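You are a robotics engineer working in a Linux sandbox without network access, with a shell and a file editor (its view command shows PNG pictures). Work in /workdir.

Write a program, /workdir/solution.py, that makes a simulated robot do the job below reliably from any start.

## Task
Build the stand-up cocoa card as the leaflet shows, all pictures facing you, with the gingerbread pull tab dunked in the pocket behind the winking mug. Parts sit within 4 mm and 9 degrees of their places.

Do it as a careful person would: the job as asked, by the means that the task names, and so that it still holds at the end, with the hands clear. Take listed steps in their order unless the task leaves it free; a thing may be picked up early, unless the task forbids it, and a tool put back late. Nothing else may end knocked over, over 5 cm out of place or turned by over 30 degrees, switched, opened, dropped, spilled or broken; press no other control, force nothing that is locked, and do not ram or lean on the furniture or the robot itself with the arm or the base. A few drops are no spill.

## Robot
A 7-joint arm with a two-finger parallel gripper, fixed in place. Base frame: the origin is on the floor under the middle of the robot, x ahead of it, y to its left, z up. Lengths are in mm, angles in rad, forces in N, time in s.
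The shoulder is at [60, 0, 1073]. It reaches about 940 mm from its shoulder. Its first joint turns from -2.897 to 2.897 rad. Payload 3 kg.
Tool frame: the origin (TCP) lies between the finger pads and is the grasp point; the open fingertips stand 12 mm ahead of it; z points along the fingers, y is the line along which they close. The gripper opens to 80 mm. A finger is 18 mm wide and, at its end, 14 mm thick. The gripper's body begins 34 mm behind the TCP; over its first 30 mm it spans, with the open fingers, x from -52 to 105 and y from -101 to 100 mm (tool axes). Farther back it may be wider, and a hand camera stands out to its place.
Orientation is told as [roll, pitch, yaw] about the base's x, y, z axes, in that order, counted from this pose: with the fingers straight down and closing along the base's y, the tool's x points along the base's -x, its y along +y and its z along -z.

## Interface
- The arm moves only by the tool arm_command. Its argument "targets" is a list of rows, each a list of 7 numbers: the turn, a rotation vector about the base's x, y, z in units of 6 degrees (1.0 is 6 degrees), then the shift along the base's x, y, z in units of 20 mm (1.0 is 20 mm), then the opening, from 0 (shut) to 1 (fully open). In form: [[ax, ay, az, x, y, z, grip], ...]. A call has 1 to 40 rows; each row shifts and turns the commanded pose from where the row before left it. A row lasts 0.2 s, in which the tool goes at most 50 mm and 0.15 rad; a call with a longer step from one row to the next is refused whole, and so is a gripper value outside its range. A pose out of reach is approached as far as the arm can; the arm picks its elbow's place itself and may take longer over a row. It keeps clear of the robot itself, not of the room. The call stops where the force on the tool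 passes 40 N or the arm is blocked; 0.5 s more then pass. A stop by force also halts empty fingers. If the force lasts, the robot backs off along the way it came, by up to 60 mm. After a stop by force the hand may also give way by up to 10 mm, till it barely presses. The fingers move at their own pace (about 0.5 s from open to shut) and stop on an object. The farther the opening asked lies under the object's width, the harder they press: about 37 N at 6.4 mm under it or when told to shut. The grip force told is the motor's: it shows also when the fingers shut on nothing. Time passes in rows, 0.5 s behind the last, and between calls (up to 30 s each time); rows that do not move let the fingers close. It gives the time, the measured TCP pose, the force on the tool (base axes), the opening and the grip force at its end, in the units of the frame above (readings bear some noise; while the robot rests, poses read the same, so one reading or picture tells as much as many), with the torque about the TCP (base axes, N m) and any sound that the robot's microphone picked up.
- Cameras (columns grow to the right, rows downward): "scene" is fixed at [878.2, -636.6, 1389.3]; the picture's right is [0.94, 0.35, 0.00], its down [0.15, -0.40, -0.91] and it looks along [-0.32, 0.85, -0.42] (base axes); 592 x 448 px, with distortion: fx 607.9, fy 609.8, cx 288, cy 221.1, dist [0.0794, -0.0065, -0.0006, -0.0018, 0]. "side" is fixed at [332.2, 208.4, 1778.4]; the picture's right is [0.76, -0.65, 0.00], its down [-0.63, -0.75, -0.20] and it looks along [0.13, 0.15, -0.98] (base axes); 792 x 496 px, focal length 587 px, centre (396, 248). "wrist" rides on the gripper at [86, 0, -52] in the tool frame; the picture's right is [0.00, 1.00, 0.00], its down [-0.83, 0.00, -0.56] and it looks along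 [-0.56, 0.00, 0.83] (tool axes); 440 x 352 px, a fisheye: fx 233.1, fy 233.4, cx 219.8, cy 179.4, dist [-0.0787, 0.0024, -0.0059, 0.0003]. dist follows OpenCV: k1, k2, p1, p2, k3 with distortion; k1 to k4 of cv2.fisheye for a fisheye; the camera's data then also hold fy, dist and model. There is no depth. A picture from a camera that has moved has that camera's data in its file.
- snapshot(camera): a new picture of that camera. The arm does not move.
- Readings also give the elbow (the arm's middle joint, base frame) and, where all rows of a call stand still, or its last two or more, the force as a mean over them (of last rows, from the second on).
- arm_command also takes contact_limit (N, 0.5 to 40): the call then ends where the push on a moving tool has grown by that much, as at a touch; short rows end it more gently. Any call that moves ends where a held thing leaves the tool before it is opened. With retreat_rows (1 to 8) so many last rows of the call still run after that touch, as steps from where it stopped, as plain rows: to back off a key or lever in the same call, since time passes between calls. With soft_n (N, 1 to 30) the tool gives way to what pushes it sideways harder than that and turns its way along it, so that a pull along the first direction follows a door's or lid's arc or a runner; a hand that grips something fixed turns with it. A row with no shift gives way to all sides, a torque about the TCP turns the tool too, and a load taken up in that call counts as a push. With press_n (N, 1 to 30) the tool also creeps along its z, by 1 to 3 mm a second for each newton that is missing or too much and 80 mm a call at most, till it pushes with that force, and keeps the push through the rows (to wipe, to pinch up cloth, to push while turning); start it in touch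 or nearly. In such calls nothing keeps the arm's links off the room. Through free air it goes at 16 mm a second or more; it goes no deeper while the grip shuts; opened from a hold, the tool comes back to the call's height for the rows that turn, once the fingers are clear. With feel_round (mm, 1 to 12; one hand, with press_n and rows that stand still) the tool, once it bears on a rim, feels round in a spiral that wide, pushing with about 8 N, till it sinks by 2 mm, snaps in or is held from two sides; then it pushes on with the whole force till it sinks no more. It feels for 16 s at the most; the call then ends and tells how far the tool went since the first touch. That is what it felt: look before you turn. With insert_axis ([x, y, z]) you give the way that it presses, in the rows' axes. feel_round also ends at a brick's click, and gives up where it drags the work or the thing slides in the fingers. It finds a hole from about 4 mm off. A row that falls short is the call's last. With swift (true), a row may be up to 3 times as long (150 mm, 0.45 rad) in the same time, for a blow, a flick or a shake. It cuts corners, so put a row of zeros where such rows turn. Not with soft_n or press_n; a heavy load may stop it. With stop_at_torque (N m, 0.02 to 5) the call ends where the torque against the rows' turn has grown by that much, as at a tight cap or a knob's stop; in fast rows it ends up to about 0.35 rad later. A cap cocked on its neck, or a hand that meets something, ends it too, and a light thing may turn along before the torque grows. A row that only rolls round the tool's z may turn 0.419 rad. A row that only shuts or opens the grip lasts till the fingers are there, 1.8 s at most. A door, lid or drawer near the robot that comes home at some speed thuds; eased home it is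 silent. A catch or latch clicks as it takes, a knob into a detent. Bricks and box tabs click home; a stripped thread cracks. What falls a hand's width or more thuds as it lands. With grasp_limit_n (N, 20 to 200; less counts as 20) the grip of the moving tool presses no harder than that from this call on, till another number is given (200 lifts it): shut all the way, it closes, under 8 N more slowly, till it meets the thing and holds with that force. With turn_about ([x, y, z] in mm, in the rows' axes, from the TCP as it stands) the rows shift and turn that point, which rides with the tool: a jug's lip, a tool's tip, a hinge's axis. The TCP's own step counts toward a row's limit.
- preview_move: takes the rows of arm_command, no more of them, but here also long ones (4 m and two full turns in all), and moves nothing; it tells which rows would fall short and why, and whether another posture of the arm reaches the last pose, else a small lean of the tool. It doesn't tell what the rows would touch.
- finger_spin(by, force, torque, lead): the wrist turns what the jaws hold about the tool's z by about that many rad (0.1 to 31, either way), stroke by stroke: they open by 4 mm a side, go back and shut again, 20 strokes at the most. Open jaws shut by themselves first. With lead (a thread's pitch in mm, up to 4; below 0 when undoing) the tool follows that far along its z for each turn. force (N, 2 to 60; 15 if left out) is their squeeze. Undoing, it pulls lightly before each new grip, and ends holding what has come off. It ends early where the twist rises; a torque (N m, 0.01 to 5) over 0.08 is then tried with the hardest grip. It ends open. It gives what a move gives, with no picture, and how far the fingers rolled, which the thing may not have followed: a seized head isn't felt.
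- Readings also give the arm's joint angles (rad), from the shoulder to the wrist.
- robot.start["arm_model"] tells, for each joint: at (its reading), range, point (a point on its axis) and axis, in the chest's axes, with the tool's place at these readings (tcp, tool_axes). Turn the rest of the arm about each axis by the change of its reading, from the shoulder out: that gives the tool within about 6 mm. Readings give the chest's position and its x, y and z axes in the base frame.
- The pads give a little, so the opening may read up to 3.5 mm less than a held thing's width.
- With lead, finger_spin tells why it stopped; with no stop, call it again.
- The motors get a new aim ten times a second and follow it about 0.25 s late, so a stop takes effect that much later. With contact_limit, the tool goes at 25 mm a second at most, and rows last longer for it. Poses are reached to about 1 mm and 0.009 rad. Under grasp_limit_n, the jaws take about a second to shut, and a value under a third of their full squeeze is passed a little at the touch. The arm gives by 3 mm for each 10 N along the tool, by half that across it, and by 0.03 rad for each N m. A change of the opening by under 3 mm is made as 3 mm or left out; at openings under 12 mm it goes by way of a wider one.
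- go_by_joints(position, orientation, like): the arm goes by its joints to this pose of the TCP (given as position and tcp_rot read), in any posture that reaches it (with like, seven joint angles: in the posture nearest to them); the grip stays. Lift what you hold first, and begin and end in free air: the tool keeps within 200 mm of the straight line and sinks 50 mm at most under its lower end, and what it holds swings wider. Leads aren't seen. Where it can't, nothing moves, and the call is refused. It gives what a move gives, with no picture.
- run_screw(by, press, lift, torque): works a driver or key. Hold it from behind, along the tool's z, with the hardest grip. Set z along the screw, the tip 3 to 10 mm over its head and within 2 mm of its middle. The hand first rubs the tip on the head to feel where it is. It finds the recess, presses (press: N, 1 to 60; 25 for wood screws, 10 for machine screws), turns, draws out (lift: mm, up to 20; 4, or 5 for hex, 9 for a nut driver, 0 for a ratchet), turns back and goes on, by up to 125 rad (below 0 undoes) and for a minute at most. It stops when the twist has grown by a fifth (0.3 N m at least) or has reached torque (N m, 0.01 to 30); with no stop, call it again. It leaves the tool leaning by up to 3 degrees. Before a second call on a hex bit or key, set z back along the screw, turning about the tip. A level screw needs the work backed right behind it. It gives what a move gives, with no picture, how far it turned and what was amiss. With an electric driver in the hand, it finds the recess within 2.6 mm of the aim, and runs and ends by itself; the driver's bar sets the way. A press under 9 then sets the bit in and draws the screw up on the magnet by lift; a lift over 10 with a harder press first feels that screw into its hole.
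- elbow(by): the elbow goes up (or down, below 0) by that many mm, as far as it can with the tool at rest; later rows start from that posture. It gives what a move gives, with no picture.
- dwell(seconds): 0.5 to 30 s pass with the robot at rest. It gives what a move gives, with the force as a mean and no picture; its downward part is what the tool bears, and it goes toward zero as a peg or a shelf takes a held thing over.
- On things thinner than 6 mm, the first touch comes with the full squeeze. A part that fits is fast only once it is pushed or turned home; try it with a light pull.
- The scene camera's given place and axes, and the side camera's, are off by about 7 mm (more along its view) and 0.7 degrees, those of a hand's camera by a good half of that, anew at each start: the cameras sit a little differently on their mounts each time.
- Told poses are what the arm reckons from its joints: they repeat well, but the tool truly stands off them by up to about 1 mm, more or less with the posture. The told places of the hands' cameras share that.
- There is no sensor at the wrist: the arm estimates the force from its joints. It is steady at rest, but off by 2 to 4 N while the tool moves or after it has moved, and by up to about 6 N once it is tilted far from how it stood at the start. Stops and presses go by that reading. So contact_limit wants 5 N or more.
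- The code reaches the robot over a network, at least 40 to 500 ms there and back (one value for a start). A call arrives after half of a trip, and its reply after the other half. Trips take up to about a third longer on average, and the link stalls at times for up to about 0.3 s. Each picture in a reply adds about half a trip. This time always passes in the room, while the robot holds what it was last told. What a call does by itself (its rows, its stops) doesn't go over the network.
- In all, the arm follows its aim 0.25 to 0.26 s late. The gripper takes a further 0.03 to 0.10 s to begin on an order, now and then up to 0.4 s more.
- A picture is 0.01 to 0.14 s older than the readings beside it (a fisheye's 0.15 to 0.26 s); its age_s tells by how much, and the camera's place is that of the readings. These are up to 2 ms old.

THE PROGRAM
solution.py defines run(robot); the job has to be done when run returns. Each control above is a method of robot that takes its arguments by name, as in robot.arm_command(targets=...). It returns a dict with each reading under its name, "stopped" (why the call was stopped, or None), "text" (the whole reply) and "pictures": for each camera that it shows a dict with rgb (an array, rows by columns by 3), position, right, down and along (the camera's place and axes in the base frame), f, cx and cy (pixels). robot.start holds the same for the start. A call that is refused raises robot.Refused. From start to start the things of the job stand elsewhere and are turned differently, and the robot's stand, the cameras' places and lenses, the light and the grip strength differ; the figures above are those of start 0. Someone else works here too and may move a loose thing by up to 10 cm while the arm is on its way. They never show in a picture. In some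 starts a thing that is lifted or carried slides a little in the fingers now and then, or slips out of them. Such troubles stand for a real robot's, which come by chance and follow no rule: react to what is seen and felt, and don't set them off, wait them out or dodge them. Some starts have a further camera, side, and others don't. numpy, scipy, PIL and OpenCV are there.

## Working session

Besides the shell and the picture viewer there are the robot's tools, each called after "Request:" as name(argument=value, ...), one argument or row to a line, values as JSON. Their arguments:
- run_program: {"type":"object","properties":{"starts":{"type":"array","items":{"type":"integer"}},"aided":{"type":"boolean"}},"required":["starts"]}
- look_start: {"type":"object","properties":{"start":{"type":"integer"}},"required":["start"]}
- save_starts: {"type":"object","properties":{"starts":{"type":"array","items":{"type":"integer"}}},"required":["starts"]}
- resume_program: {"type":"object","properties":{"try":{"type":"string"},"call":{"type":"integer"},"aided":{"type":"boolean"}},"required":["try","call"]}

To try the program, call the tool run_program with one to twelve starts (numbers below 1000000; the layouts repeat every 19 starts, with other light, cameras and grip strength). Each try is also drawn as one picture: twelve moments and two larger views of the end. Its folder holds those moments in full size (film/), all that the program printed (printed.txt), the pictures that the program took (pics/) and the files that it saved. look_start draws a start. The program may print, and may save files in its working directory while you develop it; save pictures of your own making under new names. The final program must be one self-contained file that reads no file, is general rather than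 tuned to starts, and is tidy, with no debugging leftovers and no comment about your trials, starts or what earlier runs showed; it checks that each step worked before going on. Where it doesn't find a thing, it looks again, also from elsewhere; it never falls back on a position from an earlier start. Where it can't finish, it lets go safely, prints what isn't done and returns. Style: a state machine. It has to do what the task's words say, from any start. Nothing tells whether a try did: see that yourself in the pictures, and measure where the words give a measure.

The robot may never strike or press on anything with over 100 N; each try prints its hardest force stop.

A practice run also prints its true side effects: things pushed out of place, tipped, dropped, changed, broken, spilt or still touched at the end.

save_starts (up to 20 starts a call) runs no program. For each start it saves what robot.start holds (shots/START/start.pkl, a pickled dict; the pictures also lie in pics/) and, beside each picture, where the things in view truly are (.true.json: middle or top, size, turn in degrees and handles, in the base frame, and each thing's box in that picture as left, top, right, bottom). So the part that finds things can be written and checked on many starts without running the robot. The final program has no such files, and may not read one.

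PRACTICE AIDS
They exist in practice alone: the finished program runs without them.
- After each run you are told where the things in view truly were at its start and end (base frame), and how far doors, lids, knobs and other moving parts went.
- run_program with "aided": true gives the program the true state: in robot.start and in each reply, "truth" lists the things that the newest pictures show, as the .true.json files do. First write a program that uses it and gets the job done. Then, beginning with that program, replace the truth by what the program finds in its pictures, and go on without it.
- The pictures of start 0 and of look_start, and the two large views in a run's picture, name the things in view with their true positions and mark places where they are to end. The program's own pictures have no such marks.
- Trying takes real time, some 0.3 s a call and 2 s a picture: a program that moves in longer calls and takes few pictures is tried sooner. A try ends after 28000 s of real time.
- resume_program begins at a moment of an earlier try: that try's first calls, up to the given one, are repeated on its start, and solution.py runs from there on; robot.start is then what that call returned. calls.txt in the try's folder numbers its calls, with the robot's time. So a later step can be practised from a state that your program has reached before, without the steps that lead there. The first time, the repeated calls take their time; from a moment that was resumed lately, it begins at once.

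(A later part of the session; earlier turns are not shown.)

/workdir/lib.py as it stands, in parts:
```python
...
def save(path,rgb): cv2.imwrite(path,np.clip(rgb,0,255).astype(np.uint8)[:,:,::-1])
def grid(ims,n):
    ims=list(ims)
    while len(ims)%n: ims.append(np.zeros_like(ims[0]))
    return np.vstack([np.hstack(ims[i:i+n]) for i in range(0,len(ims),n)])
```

View /workdir/v/a.png

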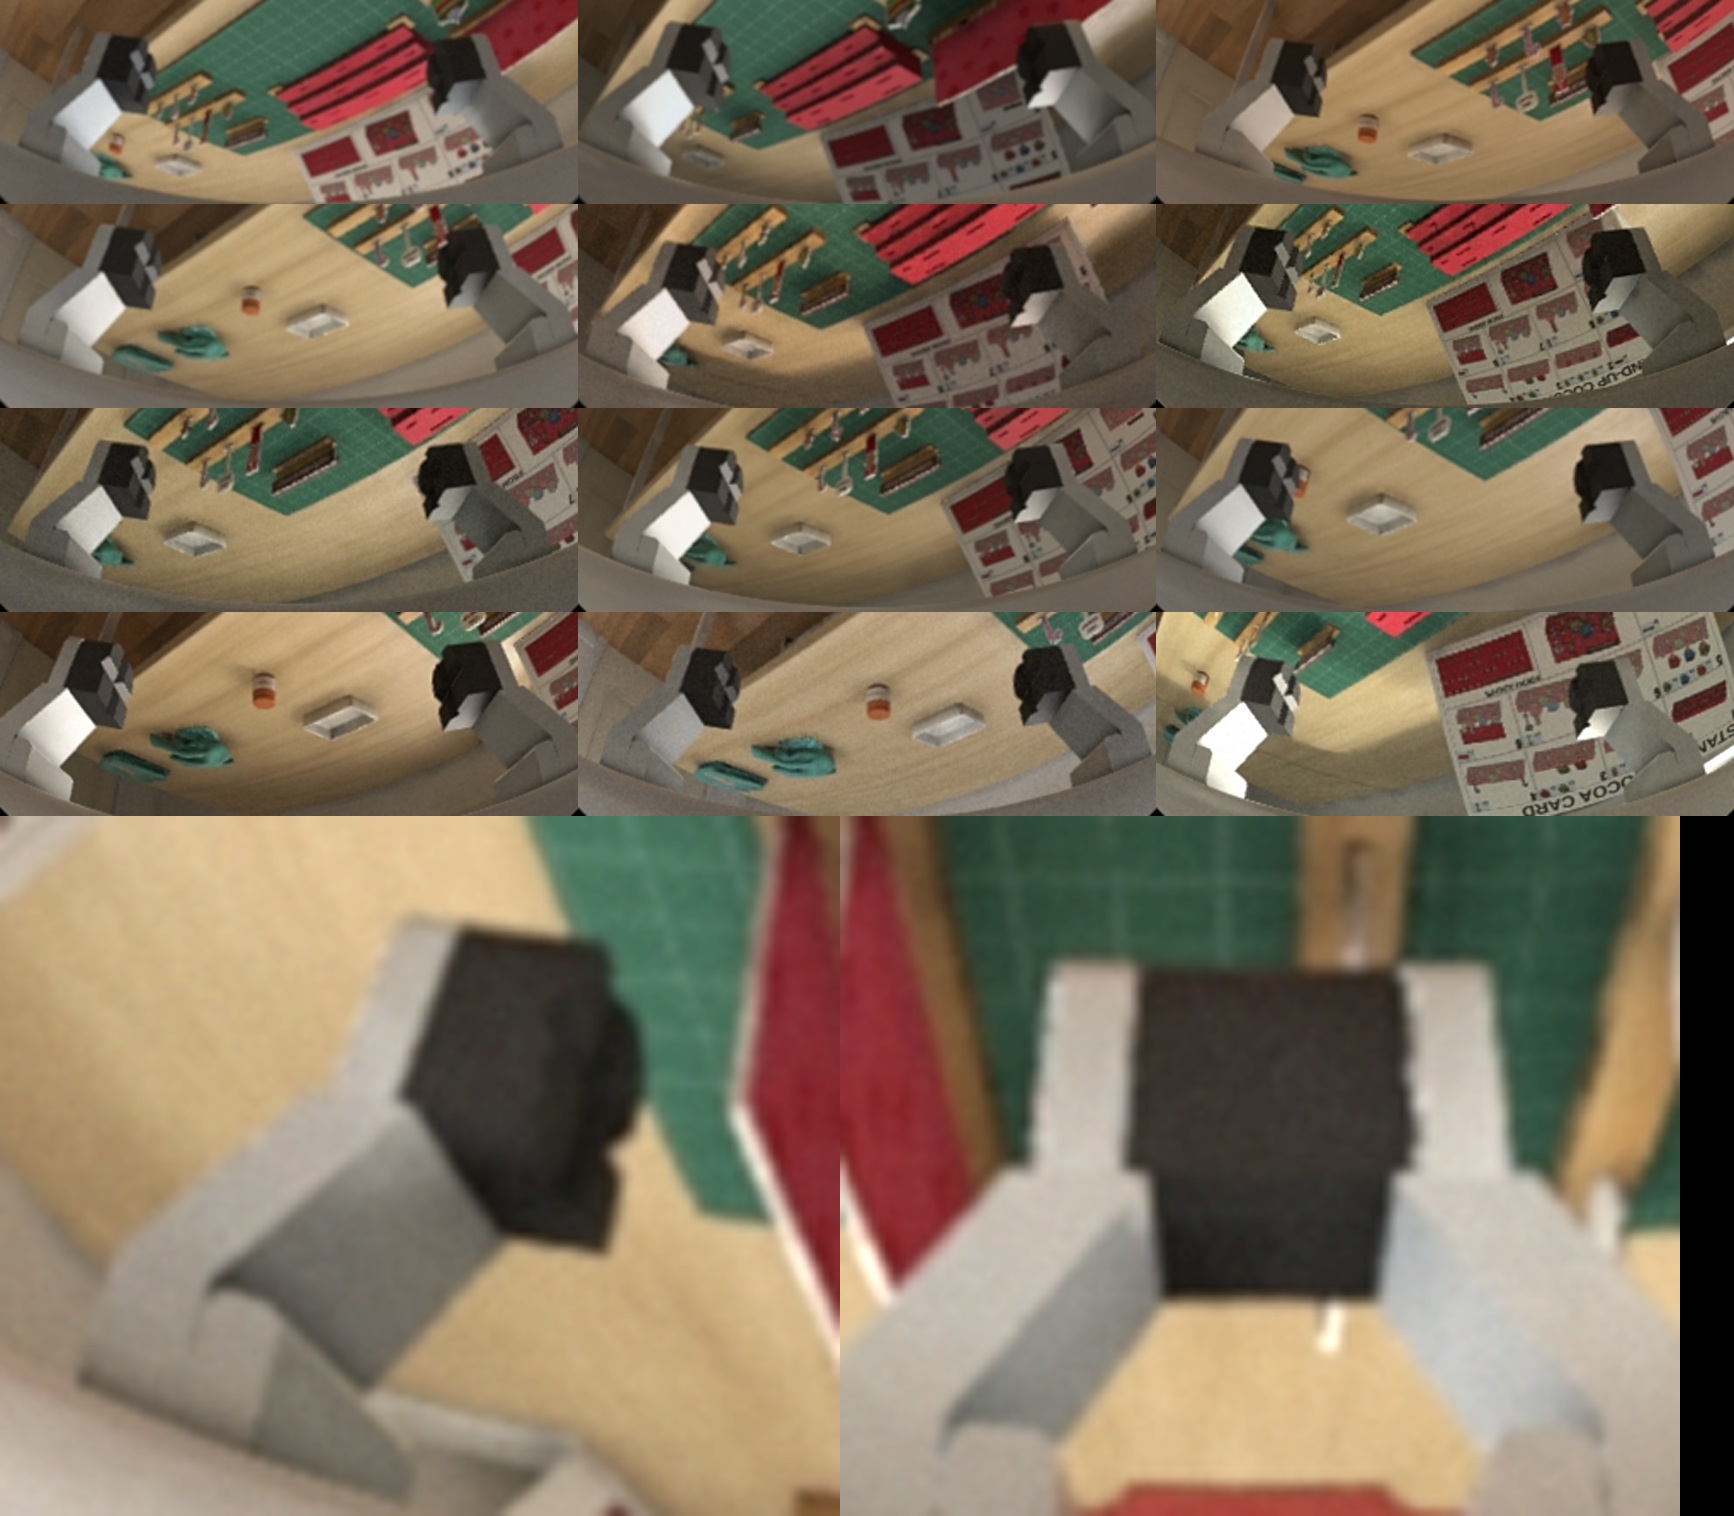

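```bash
cd /workdir && ls && cat lib.py && cat ba.py && cat exp5.py
```

```text
ba.py
cal4.pkl
exp5.py
lib.py
pics
runs
shots
solution.py
start0
t1.py
t2.py
t3.py
t4.py
t5.py
t6.py
v
import numpy as np, cv2, json, pickle
from scipy.spatial.transform import Rotation as Rot
np.set_printoptions(precision=2,suppress=True,linewidth=200)
R0=np.diag([-1.,1,-1])
K=Rot.from_euler('z',-45,degrees=True).as_matrix()
def loadpic(path):
    d=json.load(open(path.replace('.png','.json')))
    d={k:(np.array(v) if isinstance(v,list) else v) for k,v in d.items()}
    d['rgb']=cv2.imread(path)[:,:,::-1].copy()
    return d
def camR(c): 
    M=np.array([c['right'],c['down'],c['along']]); u,s,vt=np.linalg.svd(M); return u@vt
def proj(c,P):
    q=(np.asarray(P,float)-c['position'])@camR(c).T
    x,y,z=q[...,0],q[...,1],q[...,2]
    k=c.get('dist',np.zeros(5)); fy=c.get('fy',c['f'])
    if c.get('model')=='fisheye':
        r=np.hypot(x,y)+1e-12; t=np.arctan2(r,z); t2=t*t
        s=t*(1+t2*(k[0]+t2*(k[1]+t2*(k[2]+t2*k[3]))))/r
        a,b=x*s,y*s
    else:
        x=x/z;y=y/z;r2=x*x+y*y;s=1+r2*(k[0]+r2*(k[1]+r2*k[4]))
        a=x*s+2*k[2]*x*y+k[3]*(r2+2*x*x);b=y*s+k[2]*(r2+2*y*y)+2*k[3]*x*y
    return np.stack([c['f']*a+c['cx'],fy*b+c['cy']],-1)
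def ray(c,px):
    px=np.asarray(px,float); k=c.get('dist',np.zeros(5)); fy=c.get('fy',c['f'])
    a=(px[...,0]-c['cx'])/c['f'];b=(px[...,1]-c['cy'])/fy
    if c.get('model')=='fisheye':
        r=np.hypot(a,b)+1e-12;t=r.copy()
        for _ in range(30):
            t2=t*t;t=np.minimum(r/(1+t2*(k[0]+t2*(k[1]+t2*(k[2]+t2*k[3])))),1.5)
        d=np.stack([a/r*np.sin(t),b/r*np.sin(t),np.cos(t)],-1)
    else:
        x,y=a.copy(),b.copy()
        for _ in range(20):
            r2=x*x+y*y;s=1+r2*(k[0]+r2*(k[1]+r2*k[4]))
            x=(a-2*k[2]*x*y-k[3]*(r2+2*x*x))/s;y=(b-k[2]*(r2+2*y*y)-2*k[3]*x*y)/s
        d=np.stack([x,y,np.ones_like(x)],-1);d/=np.linalg.norm(d,axis=-1,keepdims=True)
    return d@camR(c)
def tri(cs,pxs):
    A=np.zeros((3,3));b=np.zeros(3)
    for c,p in zip(cs,pxs):
        d=ray(c,p);M=np.eye(3)-np.outer(d,d);A+=M;b+=M@c['position']
    return np.linalg.solve(A,b)
def warp(c,org,ex,ey,w,h,res):
    X,Y=np.meshgrid(np.arange(int(w/res))*res,np.arange(int(h/res))*res)
    P=np.asarray(org)+X[...,None]*np.asarray(ex)+Y[...,None]*np.asarray(ey)
    m=proj(c,P).astype(np.float32)
    return cv2.remap(c['rgb'],m[...,0],m[...,1],cv2.INTER_CUBIC)
def save(path,rgb): cv2.imwrite(path,np.clip(rgb,0,255).astype(np.uint8)[:,:,::-1])
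def grid(ims,n):
    ims=list(ims)
    while len(ims)%n: ims.append(np.zeros_like(ims[0]))
    return np.vstack([np.hstack(ims[i:i+n]) for i in range(0,len(ims),n)])
from lib import *
import glob,sys
from scipy.optimize import least_squares
from scipy.ndimage import map_coordinates, gaussian_filter1d
O=np.array([522.99,481.14,741.])
P=dict(bl=-114.5,br=114.5,v0=-51,v1=-25,v2=1,v3=51,z1=14,z2=28,z3=42,rw=11,rz=14,LL=-375,LR=-155,RL=155,RR=375,r1=-150,r2=-70,r3=30,r4=-150,r5=-85,BL=-370,BR=-150,
  ml=-390,mr=390,mf=-195,mb=115,hl=200,hr=300,hv=5,hw=10,hz=4,r3w=10,r3z=14)
def model(p):
    S=[]
    for u in range(-375,376,25): S.append(((u,-190,0),(u,110,0),'r',62))
    for v in range(-190,111,25): S.append(((-375,v,0),(375,v,0),'r',152))
    def rect(u0,u1,v0,v1,z,kind,n1,n2,sides='fblr'):
        if 'f' in sides:S.append(((u0,v0,z),(u1,v0,z),kind,n1))
        if 'b' in sides:S.append(((u1,v1,z),(u0,v1,z),kind,n1))
        if 'l' in sides:S.append(((u0,v1,z),(u0,v0,z),kind,n2))
        if 'r' in sides:S.append(((u1,v0,z),(u1,v1,z),kind,n2))
    rect(p['bl'],p['br'],p['v0'],p['v1'],p['z1'],'e',50,6,'flr')
    rect(p['bl'],p['br'],p['v1'],p['v2'],p['z2'],'e',50,6,'flr')
    rect(p['bl'],p['br'],p['v2'],p['v3'],p['z3'],'e',50,12)
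    for a,b,r in (('LL','LR','r1'),('LL','LR','r2'),('RL','RR','r4'),('RL','RR','r5')):
        rect(p[a],p[b],p[r]-p['rw'],p[r]+p['rw'],p['rz'],'e',50,6)
    rect(p['BL'],p['BR'],p['r3']-p['r3w'],p['r3']+p['r3w'],p['r3z'],'e',50,6)
    rect(p['hl'],p['hr'],p['hv']-p['hw'],p['hv']+p['hw'],p['hz'],'e',25,5)
    rect(p['ml'],p['mr'],p['mf'],p['mb'],0,'e',100,40)
    pts=[];tan=[];kind=[];seg=[]
    for i,(a,b,k,n) in enumerate(S):
        a=np.array(a,float);b=np.array(b,float);t=(np.arange(n)+1)/(n+1)
        pts.append(a+t[:,None]*(b-a));tan.append(np.tile((b-a)/np.linalg.norm(b-a),(n,1)));kind+=[k]*n;seg+=[i]*n
    return np.vstack(pts),np.vstack(tan),np.array(kind),np.array(seg)
BOX=[(-126,126,-62,62,-1,7),(-114,114,-50,50,0,13.5),(-114,114,-24.5,50,0,27.5),(-114,114,1.5,50,0,41.5),(-374,-156,-160,-140,0,13.5),(-374,-156,-80,-60,0,13.5),(156,374,-160,-140,0,13.5),(156,374,-95,-75,0,13.5),(-369,-151,21,39,0,13),(-376,-144,28,36,14,106),(194,306,0,10,0,43)]
for u,v,w,h in ((290,-150,21,43),(186,-85,28,48),(185,-150,22,46),(337.5,-85,23,61),(234.4,-150,23,61),(-200.5,-150,43,54),(-331,-150,45,54),(-188.5,-70,48,69),(-339,-70,47,60),(-261.7,-67,50,61),(290,-85,30,83),(237,-87,17,83)):
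    BOX.append((u-w/2-1,u+w/2+1,v-4,v+4,13,h+1))
BOX=np.array(BOX,float)
def hidden(pts,eye):
    d=eye-pts;d[np.abs(d)<1e-9]=1e-9
    t0=(BOX[None,:,0::2]-pts[:,None])/d[:,None];t1=(BOX[None,:,1::2]-pts[:,None])/d[:,None]
    lo=np.minimum(t0,t1).max(2);hi=np.maximum(t0,t1).min(2)
    return ((lo<hi)&(hi>0.002)&(lo<1)).any(1)
def adj(c,x):
    c=dict(c);R=camR(c)
    c['position']=c['position']+R.T@x[:3]
    R=Rot.from_rotvec(x[3:6]*1e-3).as_matrix().T@R
    c['right'],c['down'],c['along']=R
    return c
def tokit(c,x,O=O):
    c=dict(c);Kk=Rot.from_euler('z',x[3]*1e-3).as_matrix()@K
    c['position']=(c['position']-O-K@x[:3])@Kk
    for k in('right','down','along'):c[k]=c[k]@Kk
    return c
def measure(c,pts,tan,kind,L):
    im=c['rgb'].astype(float)
    px=proj(c,pts);t=proj(c,pts+tan*.5)-px;t/=np.linalg.norm(t,axis=1,keepdims=True)+1e-9;n=np.c_[-t[:,1],t[:,0]]
    dist=np.linalg.norm(pts-c['position'],axis=1)
    ok=(np.hypot(px[:,0]-220,px[:,1]-179)<205)&(px[:,1]>6)&(px[:,1]<310)&(dist<260)&~((px[:,1]>238)&(np.abs(np.abs(px[:,0]-220)-125)<52))
    ok&=~hidden(pts.copy(),c['position'])
    i=np.where(ok)[0]
    s=np.arange(-L-4,L+4.01,.5)
    prof=0
    for a in(-1.5,0,1.5):
        q=px[i,None]+n[i,None]*s[None,:,None]+t[i,None]*a
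        prof=prof+np.stack([map_coordinates(im[...,k],[q[...,1],q[...,0]],order=1,mode='nearest') for k in range(3)],-1)/3
    g=np.linalg.norm(gaussian_filter1d(prof,1.6,axis=1,order=1),axis=2)*2
    r=-gaussian_filter1d(prof.sum(2)/3,2.2,axis=1,order=2,mode='nearest',truncate=6)*4
    sc=np.where((kind[i]=='r')[:,None],r*6,g)
    w=sc*(np.abs(s)<=L)
    j=w.argmax(1).clip(1,len(s)-2);a=np.arange(len(i))
    y0,y1,y2=sc[a,j-1],sc[a,j],sc[a,j+1]
    off=s[j]+.5*.5*(y0-y2)/np.minimum(y0-2*y1+y2,-1e-9)
    good=(y1>=y0)&(y1>=y2)&(y1>5)
    green=(prof[...,1]>prof[...,0]*1.1).all(1)
    good&=np.where(kind[i]=='r',green,True)
    i=i[good]
    return i,px[i]+n[i]*off[good,None],n[i]
if __name__=='__main__':
    fs=sorted(glob.glob('runs/004_start0/pics/*_wrist.png'))[1:24]
    cs=[loadpic(f) for f in fs]
    names=list(P);N=len(cs)
    x=np.r_[np.zeros(10),[P[k] for k in names],np.zeros(6*N),np.zeros(4)]
    x0=x.copy();M=len(names)
    def cam(x,k):
        c=tokit(adj(cs[k],x[:6]+x[10+M+6*k:16+M+6*k]),x[6:10])
        c['f']+=x[-4];c['fy']+=x[-4];c['cx']+=x[-3];c['cy']+=x[-2];c['dist']=c['dist']+[x[-1]*1e-3,0,0,0]
        return c
    for it,L in enumerate((6,4,3,2,2)):
        pts,tan,kind,seg=model(dict(zip(names,x[10:10+M])))
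        ms=[measure(cam(x,k),pts,tan,kind,L) for k in range(N)]
        sig=np.r_[[5]*3,[10]*3,[3]*3,5,[3 if it>0 else .3]*M,([.4]*3+[1.]*3)*N,[1e-3]*4 if it<4 else [1,1,1,5]]
        def res(x):
            pts=model(dict(zip(names,x[10:10+M])))[0]
            return np.concatenate([((proj(cam(x,k),pts[i])-m)*n).sum(1)/.3 for k,(i,m,n) in enumerate(ms)])
        for _ in range(3):
            r=res(x);J=np.stack([(res(x+np.eye(len(x))[j]*1e-3)-r)*1e3 for j in range(len(x))],1)
            w=1/(1+(r/(L*.7))**2)**2/10
            H=J.T@(J*w[:,None])+np.diag(1/sig**2)
            x=x-np.linalg.solve(H,J.T@(w*r)+(x-x0)/sig**2)
        print(L,len(r),np.median(np.abs(res(x)))*.3,x[:10],x[-4:])
        if it==3: xs=x.copy()
    x=xs
    sd=np.sqrt(np.diag(np.linalg.inv(H)))
    print({k:round(float(v),2) for k,v in zip(names,x[10:10+M])})
    print(sd[:10]);print(x[10+M:-4].reshape(-1,6))
    out=[cam(x,k) for k in range(N)]
    pickle.dump(out,open('cal4.pkl','wb'))
    ims=[]
    for k in (3,10,17,20):
        im=cv2.resize(cs[k]['rgb'],None,fx=2,fy=2);i,m,n=ms[k];e=((proj(out[k],pts[i])-m)*n).sum(1)
        for p,ee in zip(m,e): cv2.circle(im,tuple(int(round(a*2+.5)) for a in p),1,(0,255,255) if abs(ee)<.5 else (255,0,255),-1)
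        ims.append(im)
    save('v/a.png',grid(ims,2))
import numpy as np, pickle, time
from scipy.spatial.transform import Rotation as Rot
np.set_printoptions(precision=2,suppress=True,linewidth=200)
R0=np.diag([-1.,1,-1])
def run(robot):
    K=Rot.from_euler('z',-45,degrees=True).as_matrix()
    O=np.array([522.99,481.14,741.])+K@[-.32,0,0]
    def meas(r): return (np.array(r['position'])-O)@K, K.T@Rot.from_euler('xyz',r['tcp_rot']).as_matrix()@R0
    S={'r':robot.start,'g':1.}
    S['p'],S['R']=meas(robot.start)
    log=[]
    def ori(tilt=0,lean=0):
        return Rot.from_euler('yx',[-tilt,lean],degrees=True).as_matrix()@np.diag([1.,-1,-1])
    def go(p,R,w=None,step=35,tag='',hold=0,**kw):
        if w is not None: S['g']=w/80
        p=np.array(p,float)
        wv=K@Rot.from_matrix(R@S['R'].T).as_rotvec(); d=K@(p-S['p'])
        n=int(max(np.linalg.norm(d)/step,np.linalg.norm(wv)/0.12))+1
        row=[float(x) for x in np.r_[wv/np.radians(6)/n,d/20/n,S['g']]]
        S['r']=r=robot.arm_command(targets=[row]*n+[[0]*6+[S['g']]]*hold,**kw)
        S['p'],S['R']=p,R
        mp,mR=meas(r)
        print('%6.1f %-8s'%(r['t'],tag),p,'err',mp-p,np.degrees(Rot.from_matrix(mR@R.T).as_rotvec()),'F',np.array(r['contact_force'])@K,'w',r['width'],r['finger_force'],r['stopped'],[(k,r[k]) for k in r if 'reach' in k or 'sound' in k])
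        if r['stopped']: S['p'],S['R']=mp,mR
    def fine(p,R,tag='fine'):
        for i in range(3):
            mp,mR=meas(S['r']);e=p-mp;w=Rot.from_matrix(R@mR.T)
            if np.abs(e).max()<.25 and w.magnitude()<.004: break
            go(S['p']+e,w.as_matrix()@S['R'],tag=tag)
            print('      left',p-meas(S['r'])[0])
    def snap(tag,cam='wrist'):
        r=robot.snapshot(camera=cam); log.append((tag,r['pictures'][cam],{k:v for k,v in S['r'].items() if k not in('pictures','truth')},r['truth']))
        return r
    def tell(r,name):
        for x in r['truth']:
            if x['name'].startswith(name): print('   TRUE',x['name'],(np.array(x['centre'])-O)@K,x['yaw'],x['tilt'],np.array(x['foot_top_z'])-741)
    P=[('gingerbread man',290,-150,13,43,0,8,(-72,-38,14),0,3),
       ('tree',185,-85,13,48,-1,13,(-4,-38,14),12,0),
       ('gingerbread girl',185,-150,13,46,0,12,(68,-38,14),0,0),
       ('snowflake cup',-200,-150,13,54,0,14,(-48,-11,28),0,0),
       ('marsh',-330,-150,13,54,0,14,(20,-11,28),0,0),
       ('candy',236.7,-150,13,61,-2,13,(-99,-11,28),0,0),
       ('candy',340,-85,13,61,-2,13,(99.4,-11,28),0,0),
       ('cream',-185,-70,13,69,0,19,(-80,16,42),0,0),
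       ('dotted',-335,-70,13,60,0,11,(-12,16,42),0,0),
       ('winking',-258,-70,13,61,0,8,(56,16,42),0,0),
       ('gingerbread pull',237,-85,13,83,0,12,(56,21,56.5),0,0),
       ('speech',290,-85,13,83,0,13,(97.5,16,42),0,0),
       ('snowflake back',-260,30,14,105,0,14,(0,42.5,42),0,0)]
    go([0,-50,200],ori(),20,tag='up')
    for w in (80,40,0,20):
        go(S['p'],ori(),w,hold=3,tag='w'); snap('w%d'%w)
    for name,u,v,z0,top,du,d,slot,tilt,lean in P:
        print('=====',name)
        R=ori(tilt,lean); h=top-d+12-z0
        foot=np.array([u,v,z0],float)
        g=foot+Rot.from_euler('x',lean,degrees=True).apply([du,0,h])
        if name=='snowflake back': g[1]+=2
        go([g[0],g[1]-6,max(S['p'][2],top+50)],R,22,tag='over')
        go(g+[0,-5,d+8],R,tag='hover',hold=1); snap(name+' hover')
        go(g+[0,-3,0],R,step=10,tag='down',contact_limit=6)
        go(g,R,tag='in'); fine(g,R); snap(name+' open')
        go(S['p'],S['R'],0,hold=3,tag='shut',grasp_limit_n=25)
        tell(snap(name+' shut'),name)
        go(S['p']-R[:,2]*14,S['R'],step=5,tag='lift')
        R=ori(tilt,0)
        zc=max(h+10+(95 if name!='snowflake back' else 135),0)
        go([g[0],g[1],zc],R,tag='lift')
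        tell(snap(name+' lifted'),name)
        t=np.array(slot,float)+[du,0,h]
        go([t[0],t[1],max(zc,t[2]+40)],R,tag='carry')
        go(t+[0,0,16],R,step=15,tag='hover',hold=1); fine(t+[0,0,16],R)
        tell(snap(name+' above'),name)
        go(S['p']-[0,0,15.5],S['R'],step=3,tag='insert',contact_limit=6)
        tell(snap(name+' in'),name)
        go(S['p'],S['R'],14,hold=3,tag='open')
        go(S['p']+[0,0,d+8],S['R'],step=10,tag='off')
        tell(snap(name+' done'),name)
        go([t[0],t[1],165],R,tag='up')
    R=ori()
    for p in ([-30,42,175],[-52,42,160],[30,42,160]):
        go(p,R,22,tag='look',hold=1); snap('backdrop look')
    go([250,5,165],R,tag='over')
    go([250,5,62],R,tag='hover',hold=1); snap('banner hover')
    go([250,5,42],R,step=5,tag='down',contact_limit=6); fine([250,5,42],R); snap('banner open')
    go(S['p'],S['R'],0,hold=3,tag='shut',grasp_limit_n=20); snap('banner shut')
    go([250,5,70],R,step=5,tag='lift'); tell(snap('banner lifted'),'folded')
    go([250,5,175],R,tag='lift')
    go([-52,42.5,175],R,tag='carry')
    go([-52,42.5,162],R,tag='hover',hold=1); r=snap('banner above'); tell(r,'')
    snap('side','side');snap('scene','scene')
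    pickle.dump(log,open('log.pkl','wb'))
```

View /workdir/start0/pics/000_scene.png

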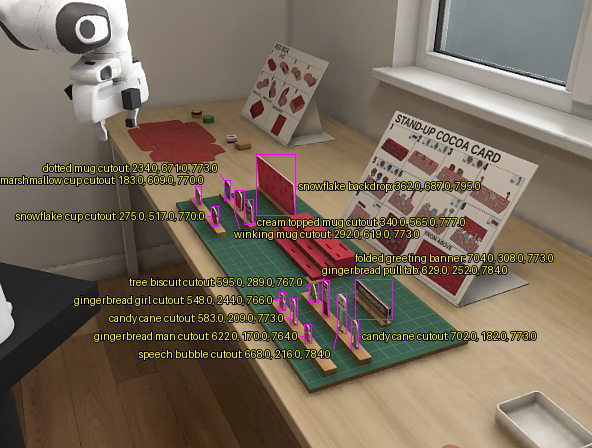

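```bash
cd /workdir && ls runs v && python3 -c "
from lib import *
L=pickle.load(open('runs/005_start0/log.pkl','rb'))
for i,l in enumerate(L): print(i,l[0],end=' | ')
C=pickle.load(open('cal4.pkl','rb'))
save('v/a.png',grid([C[k]['rgb'] for k in (0,1,2,3,5,6,8,10,12,14,16,19)],4))
"; cat t4.py; cat shots/3/pics/*scene.true.json | head -c 1500
```

```text
runs:
002_start6
003_start0
004_start0
005_start0
006_start0

v:
a.png
a0.png
a1.png
b.png
b0.png
b1.png
0 w80 | 1 w40 | 2 w0 | 3 w20 | 4 gingerbread man hover | 5 gingerbread man open | 6 gingerbread man shut | 7 gingerbread man lifted | 8 gingerbread man above | 9 gingerbread man in | 10 gingerbread man done | 11 tree hover | 12 tree open | 13 tree shut | 14 tree lifted | 15 tree above | 16 tree in | 17 tree done | 18 gingerbread girl hover | 19 gingerbread girl open | 20 gingerbread girl shut | 21 gingerbread girl lifted | 22 gingerbread girl above | 23 gingerbread girl in | 24 gingerbread girl done | 25 snowflake cup hover | 26 snowflake cup open | 27 snowflake cup shut | 28 snowflake cup lifted | 29 snowflake cup above | 30 snowflake cup in | 31 snowflake cup done | 32 marsh hover | 33 marsh open | 34 marsh shut | 35 marsh lifted | 36 marsh above | 37 marsh in | 38 marsh done | 39 candy hover | 40 candy open | 41 candy shut | 42 candy lifted | 43 candy above | 44 candy in | 45 candy done | 46 candy hover | 47 candy open | 48 candy shut | 49 candy lifted | 50 candy above | 51 candy in | 52 candy done | 53 cream hover | 54 cream open | 55 cream shut | 56 cream lifted | 57 cream above | 58 cream in | 59 cream done | 60 dotted hover | 61 dotted open | 62 dotted shut | 63 dotted lifted | 64 dotted above | 65 dotted in | 66 dotted done | 67 winking hover | 68 winking open | 69 winking shut | 70 winking lifted | 71 winking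 above | 72 winking in | 73 winking done | 74 gingerbread pull hover | 75 gingerbread pull open | 76 gingerbread pull shut | 77 gingerbread pull lifted | 78 gingerbread pull above | 79 gingerbread pull in | 80 gingerbread pull done | 81 speech hover | 82 speech open | 83 speech shut | 84 speech lifted | 85 speech above | 86 speech in | 87 speech done | 88 snowflake back hover | 89 snowflake back open | 90 snowflake back shut | 91 snowflake back lifted | 92 snowflake back above | 93 snowflake back in | 94 snowflake back done | 95 backdrop look | 96 backdrop look | 97 backdrop look | 98 banner hover | 99 banner open | 100 banner shut | 101 banner lifted | 102 banner above | 103 side | 104 scene | from lib import *
cs=pickle.load(open('cal4.pkl','rb'))
from scipy.ndimage import label
S=[(-72,-38,14,12),(-4,-38,14,14),(68,-38,14,14),(-98,-11,28,14),(-48,-11,28,18),(20,-11,28,18),(99,-11,28,14),(-80,16,42,26),(-12,16,42,26),(56,16,42,26),(97,16,42,14),(-70,42,42,32),(70,42,42,32)]
for u,v,z,l in S:
    out=[]
    for k in (5,6,7,16,17,18):
        c=cs[k];res=.1
        d=np.array([u,v,z])-c['position'];px=proj(c,np.array([u,v,z]))
        if np.linalg.norm(d)>175 or px[1]>290 or px[1]<10 or abs(px[0]-220)>170 or (px[1]>235 and abs(px[0]-220)>60):continue
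        im=warp(c,[u-25,v-6,z],[1,0,0],[0,1,0],50,12,res)[...,0].astype(float)
        bg=np.percentile(im,70);m=im<(bg+im.min())/2
        lb,n=label(m);j=lb[np.unravel_index(im.argmin(),im.shape)];y,x=np.nonzero(lb==j)
        out.append('%d:(%.1f %.1f l%.1f w%.1f du%d dv%d)'%(k,u-25+x.mean()*res,v-6+y.mean()*res,x.std()*res*12**.5,y.std()*res*12**.5,d[0],d[1]))
    print(u,v,*out)
def face(c,u0,u1,v,z0,z1,res,step=5,gain=1.5):
    im=np.clip(warp(c,[u0,v,z1],[1,0,0],[0,0,-1],u1-u0,z1-z0,res)*gain,0,255).astype(np.uint8)
    for u in range(int(np.ceil(u0/step))*step,u1,step):
        x=int(round((u-u0)/res)); cv2.line(im,(x,0),(x,6),(255,255,0),1)
        if u%10==0: cv2.putText(im,str(u),(x-10,18),0,.35,(255,255,0),1)
    for z in range(int(np.ceil(z0/step))*step,z1,step):
        y=int(round((z1-z)/res)); cv2.line(im,(0,y),(6,y),(255,255,0),1)
        if z%10==0: cv2.putText(im,str(z),(8,y+4),0,.35,(255,255,0),1)
    return im
r=.16
save('v/a.png',np.vstack([np.hstack([face(cs[9],160,260,-151,5,65,r),face(cs[10],260,320,-151,5,65,r),face(cs[0],-360,-300,-151,5,65,r),face(cs[2],-230,-170,-151,5,65,r)]),
 np.hstack([face(cs[8],160,260,-86,5,90,r),face(cs[11],260,380,-86,5,90,r),face(cs[12],160,220,-86,5,90,r)]),
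 np.hstack([face(cs[0],-380,-300,-71,5,75,r),face(cs[1],-300,-220,-71,5,75,r),face(cs[2],-220,-100,-71,5,75,r)])]))
{"time_s": 0.0, "things": [{"name": "gingerbread man cutout", "centre": [834.0, 99.0, 764.0], "size": [21.0, 2.0, 39.0], "yaw": -45.0, "tilt": 0, "foot_top_z": [744.0, 784.0], "box": [333, 170, 335, 184]}, {"name": "tree biscuit cutout", "centre": [807.0, 218.0, 767.0], "size": [28.0, 2.0, 44.0], "yaw": -45.0, "tilt": 0, "foot_top_z": [744.0, 789.0], "box": [294, 187, 298, 203]}, {"name": "gingerbread girl cutout", "centre": [760.0, 173.0, 766.0], "size": [22.0, 2.0, 42.0], "yaw": -45.0, "tilt": 0, "foot_top_z": [744.0, 787.0], "box": [325, 188, 329, 206]}, {"name": "candy cane cutout", "centre": [914.0, 111.0, 773.0], "size": [23.0, 2.0, 58.0], "yaw": -45.0, "tilt": 0, "foot_top_z": [744.0, 802.0], "box": [308, 152, 310, 173]}, {"name": "snowflake cup cutout", "centre": [488.0, 446.0, 770.0], "size": [43.0, 2.0, 50.0], "yaw": -45.0, "tilt": 0, "foot_top_z": [744.0, 795.0], "box": [284, 300, 291, 332]}, {"name": "marshmallow cup cutout", "centre": [395.0, 538.0, 770.0], "size": [45.0, 2.0, 51.0], "yaw": -45.0, "tilt": 0, "foot_top_z": [744.0, 795.0], "box": [259, 365, 271, 403]}, {"name": "candy cane cutout", "centre": [795.0, 138.0, 773.0], "size": [23.0, 2.0, 58.0], "yaw": -45.0, "tilt": 0, "foot_top_z": [744.0, 802.0], "box": [330, 173, 332, 195]}, {"name": "cream topped mug cutout", "centre": [553.0, 494.0, 777.0], "size": [48.0, 2.0, 65.0], "yaw": -45.0, "tilt": 0, "foot_top_z": [744.0, 810.0], "box": [230, 281, 242, 319]}, {"name": "dotted mug cutout", "centre": [446.0,
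```

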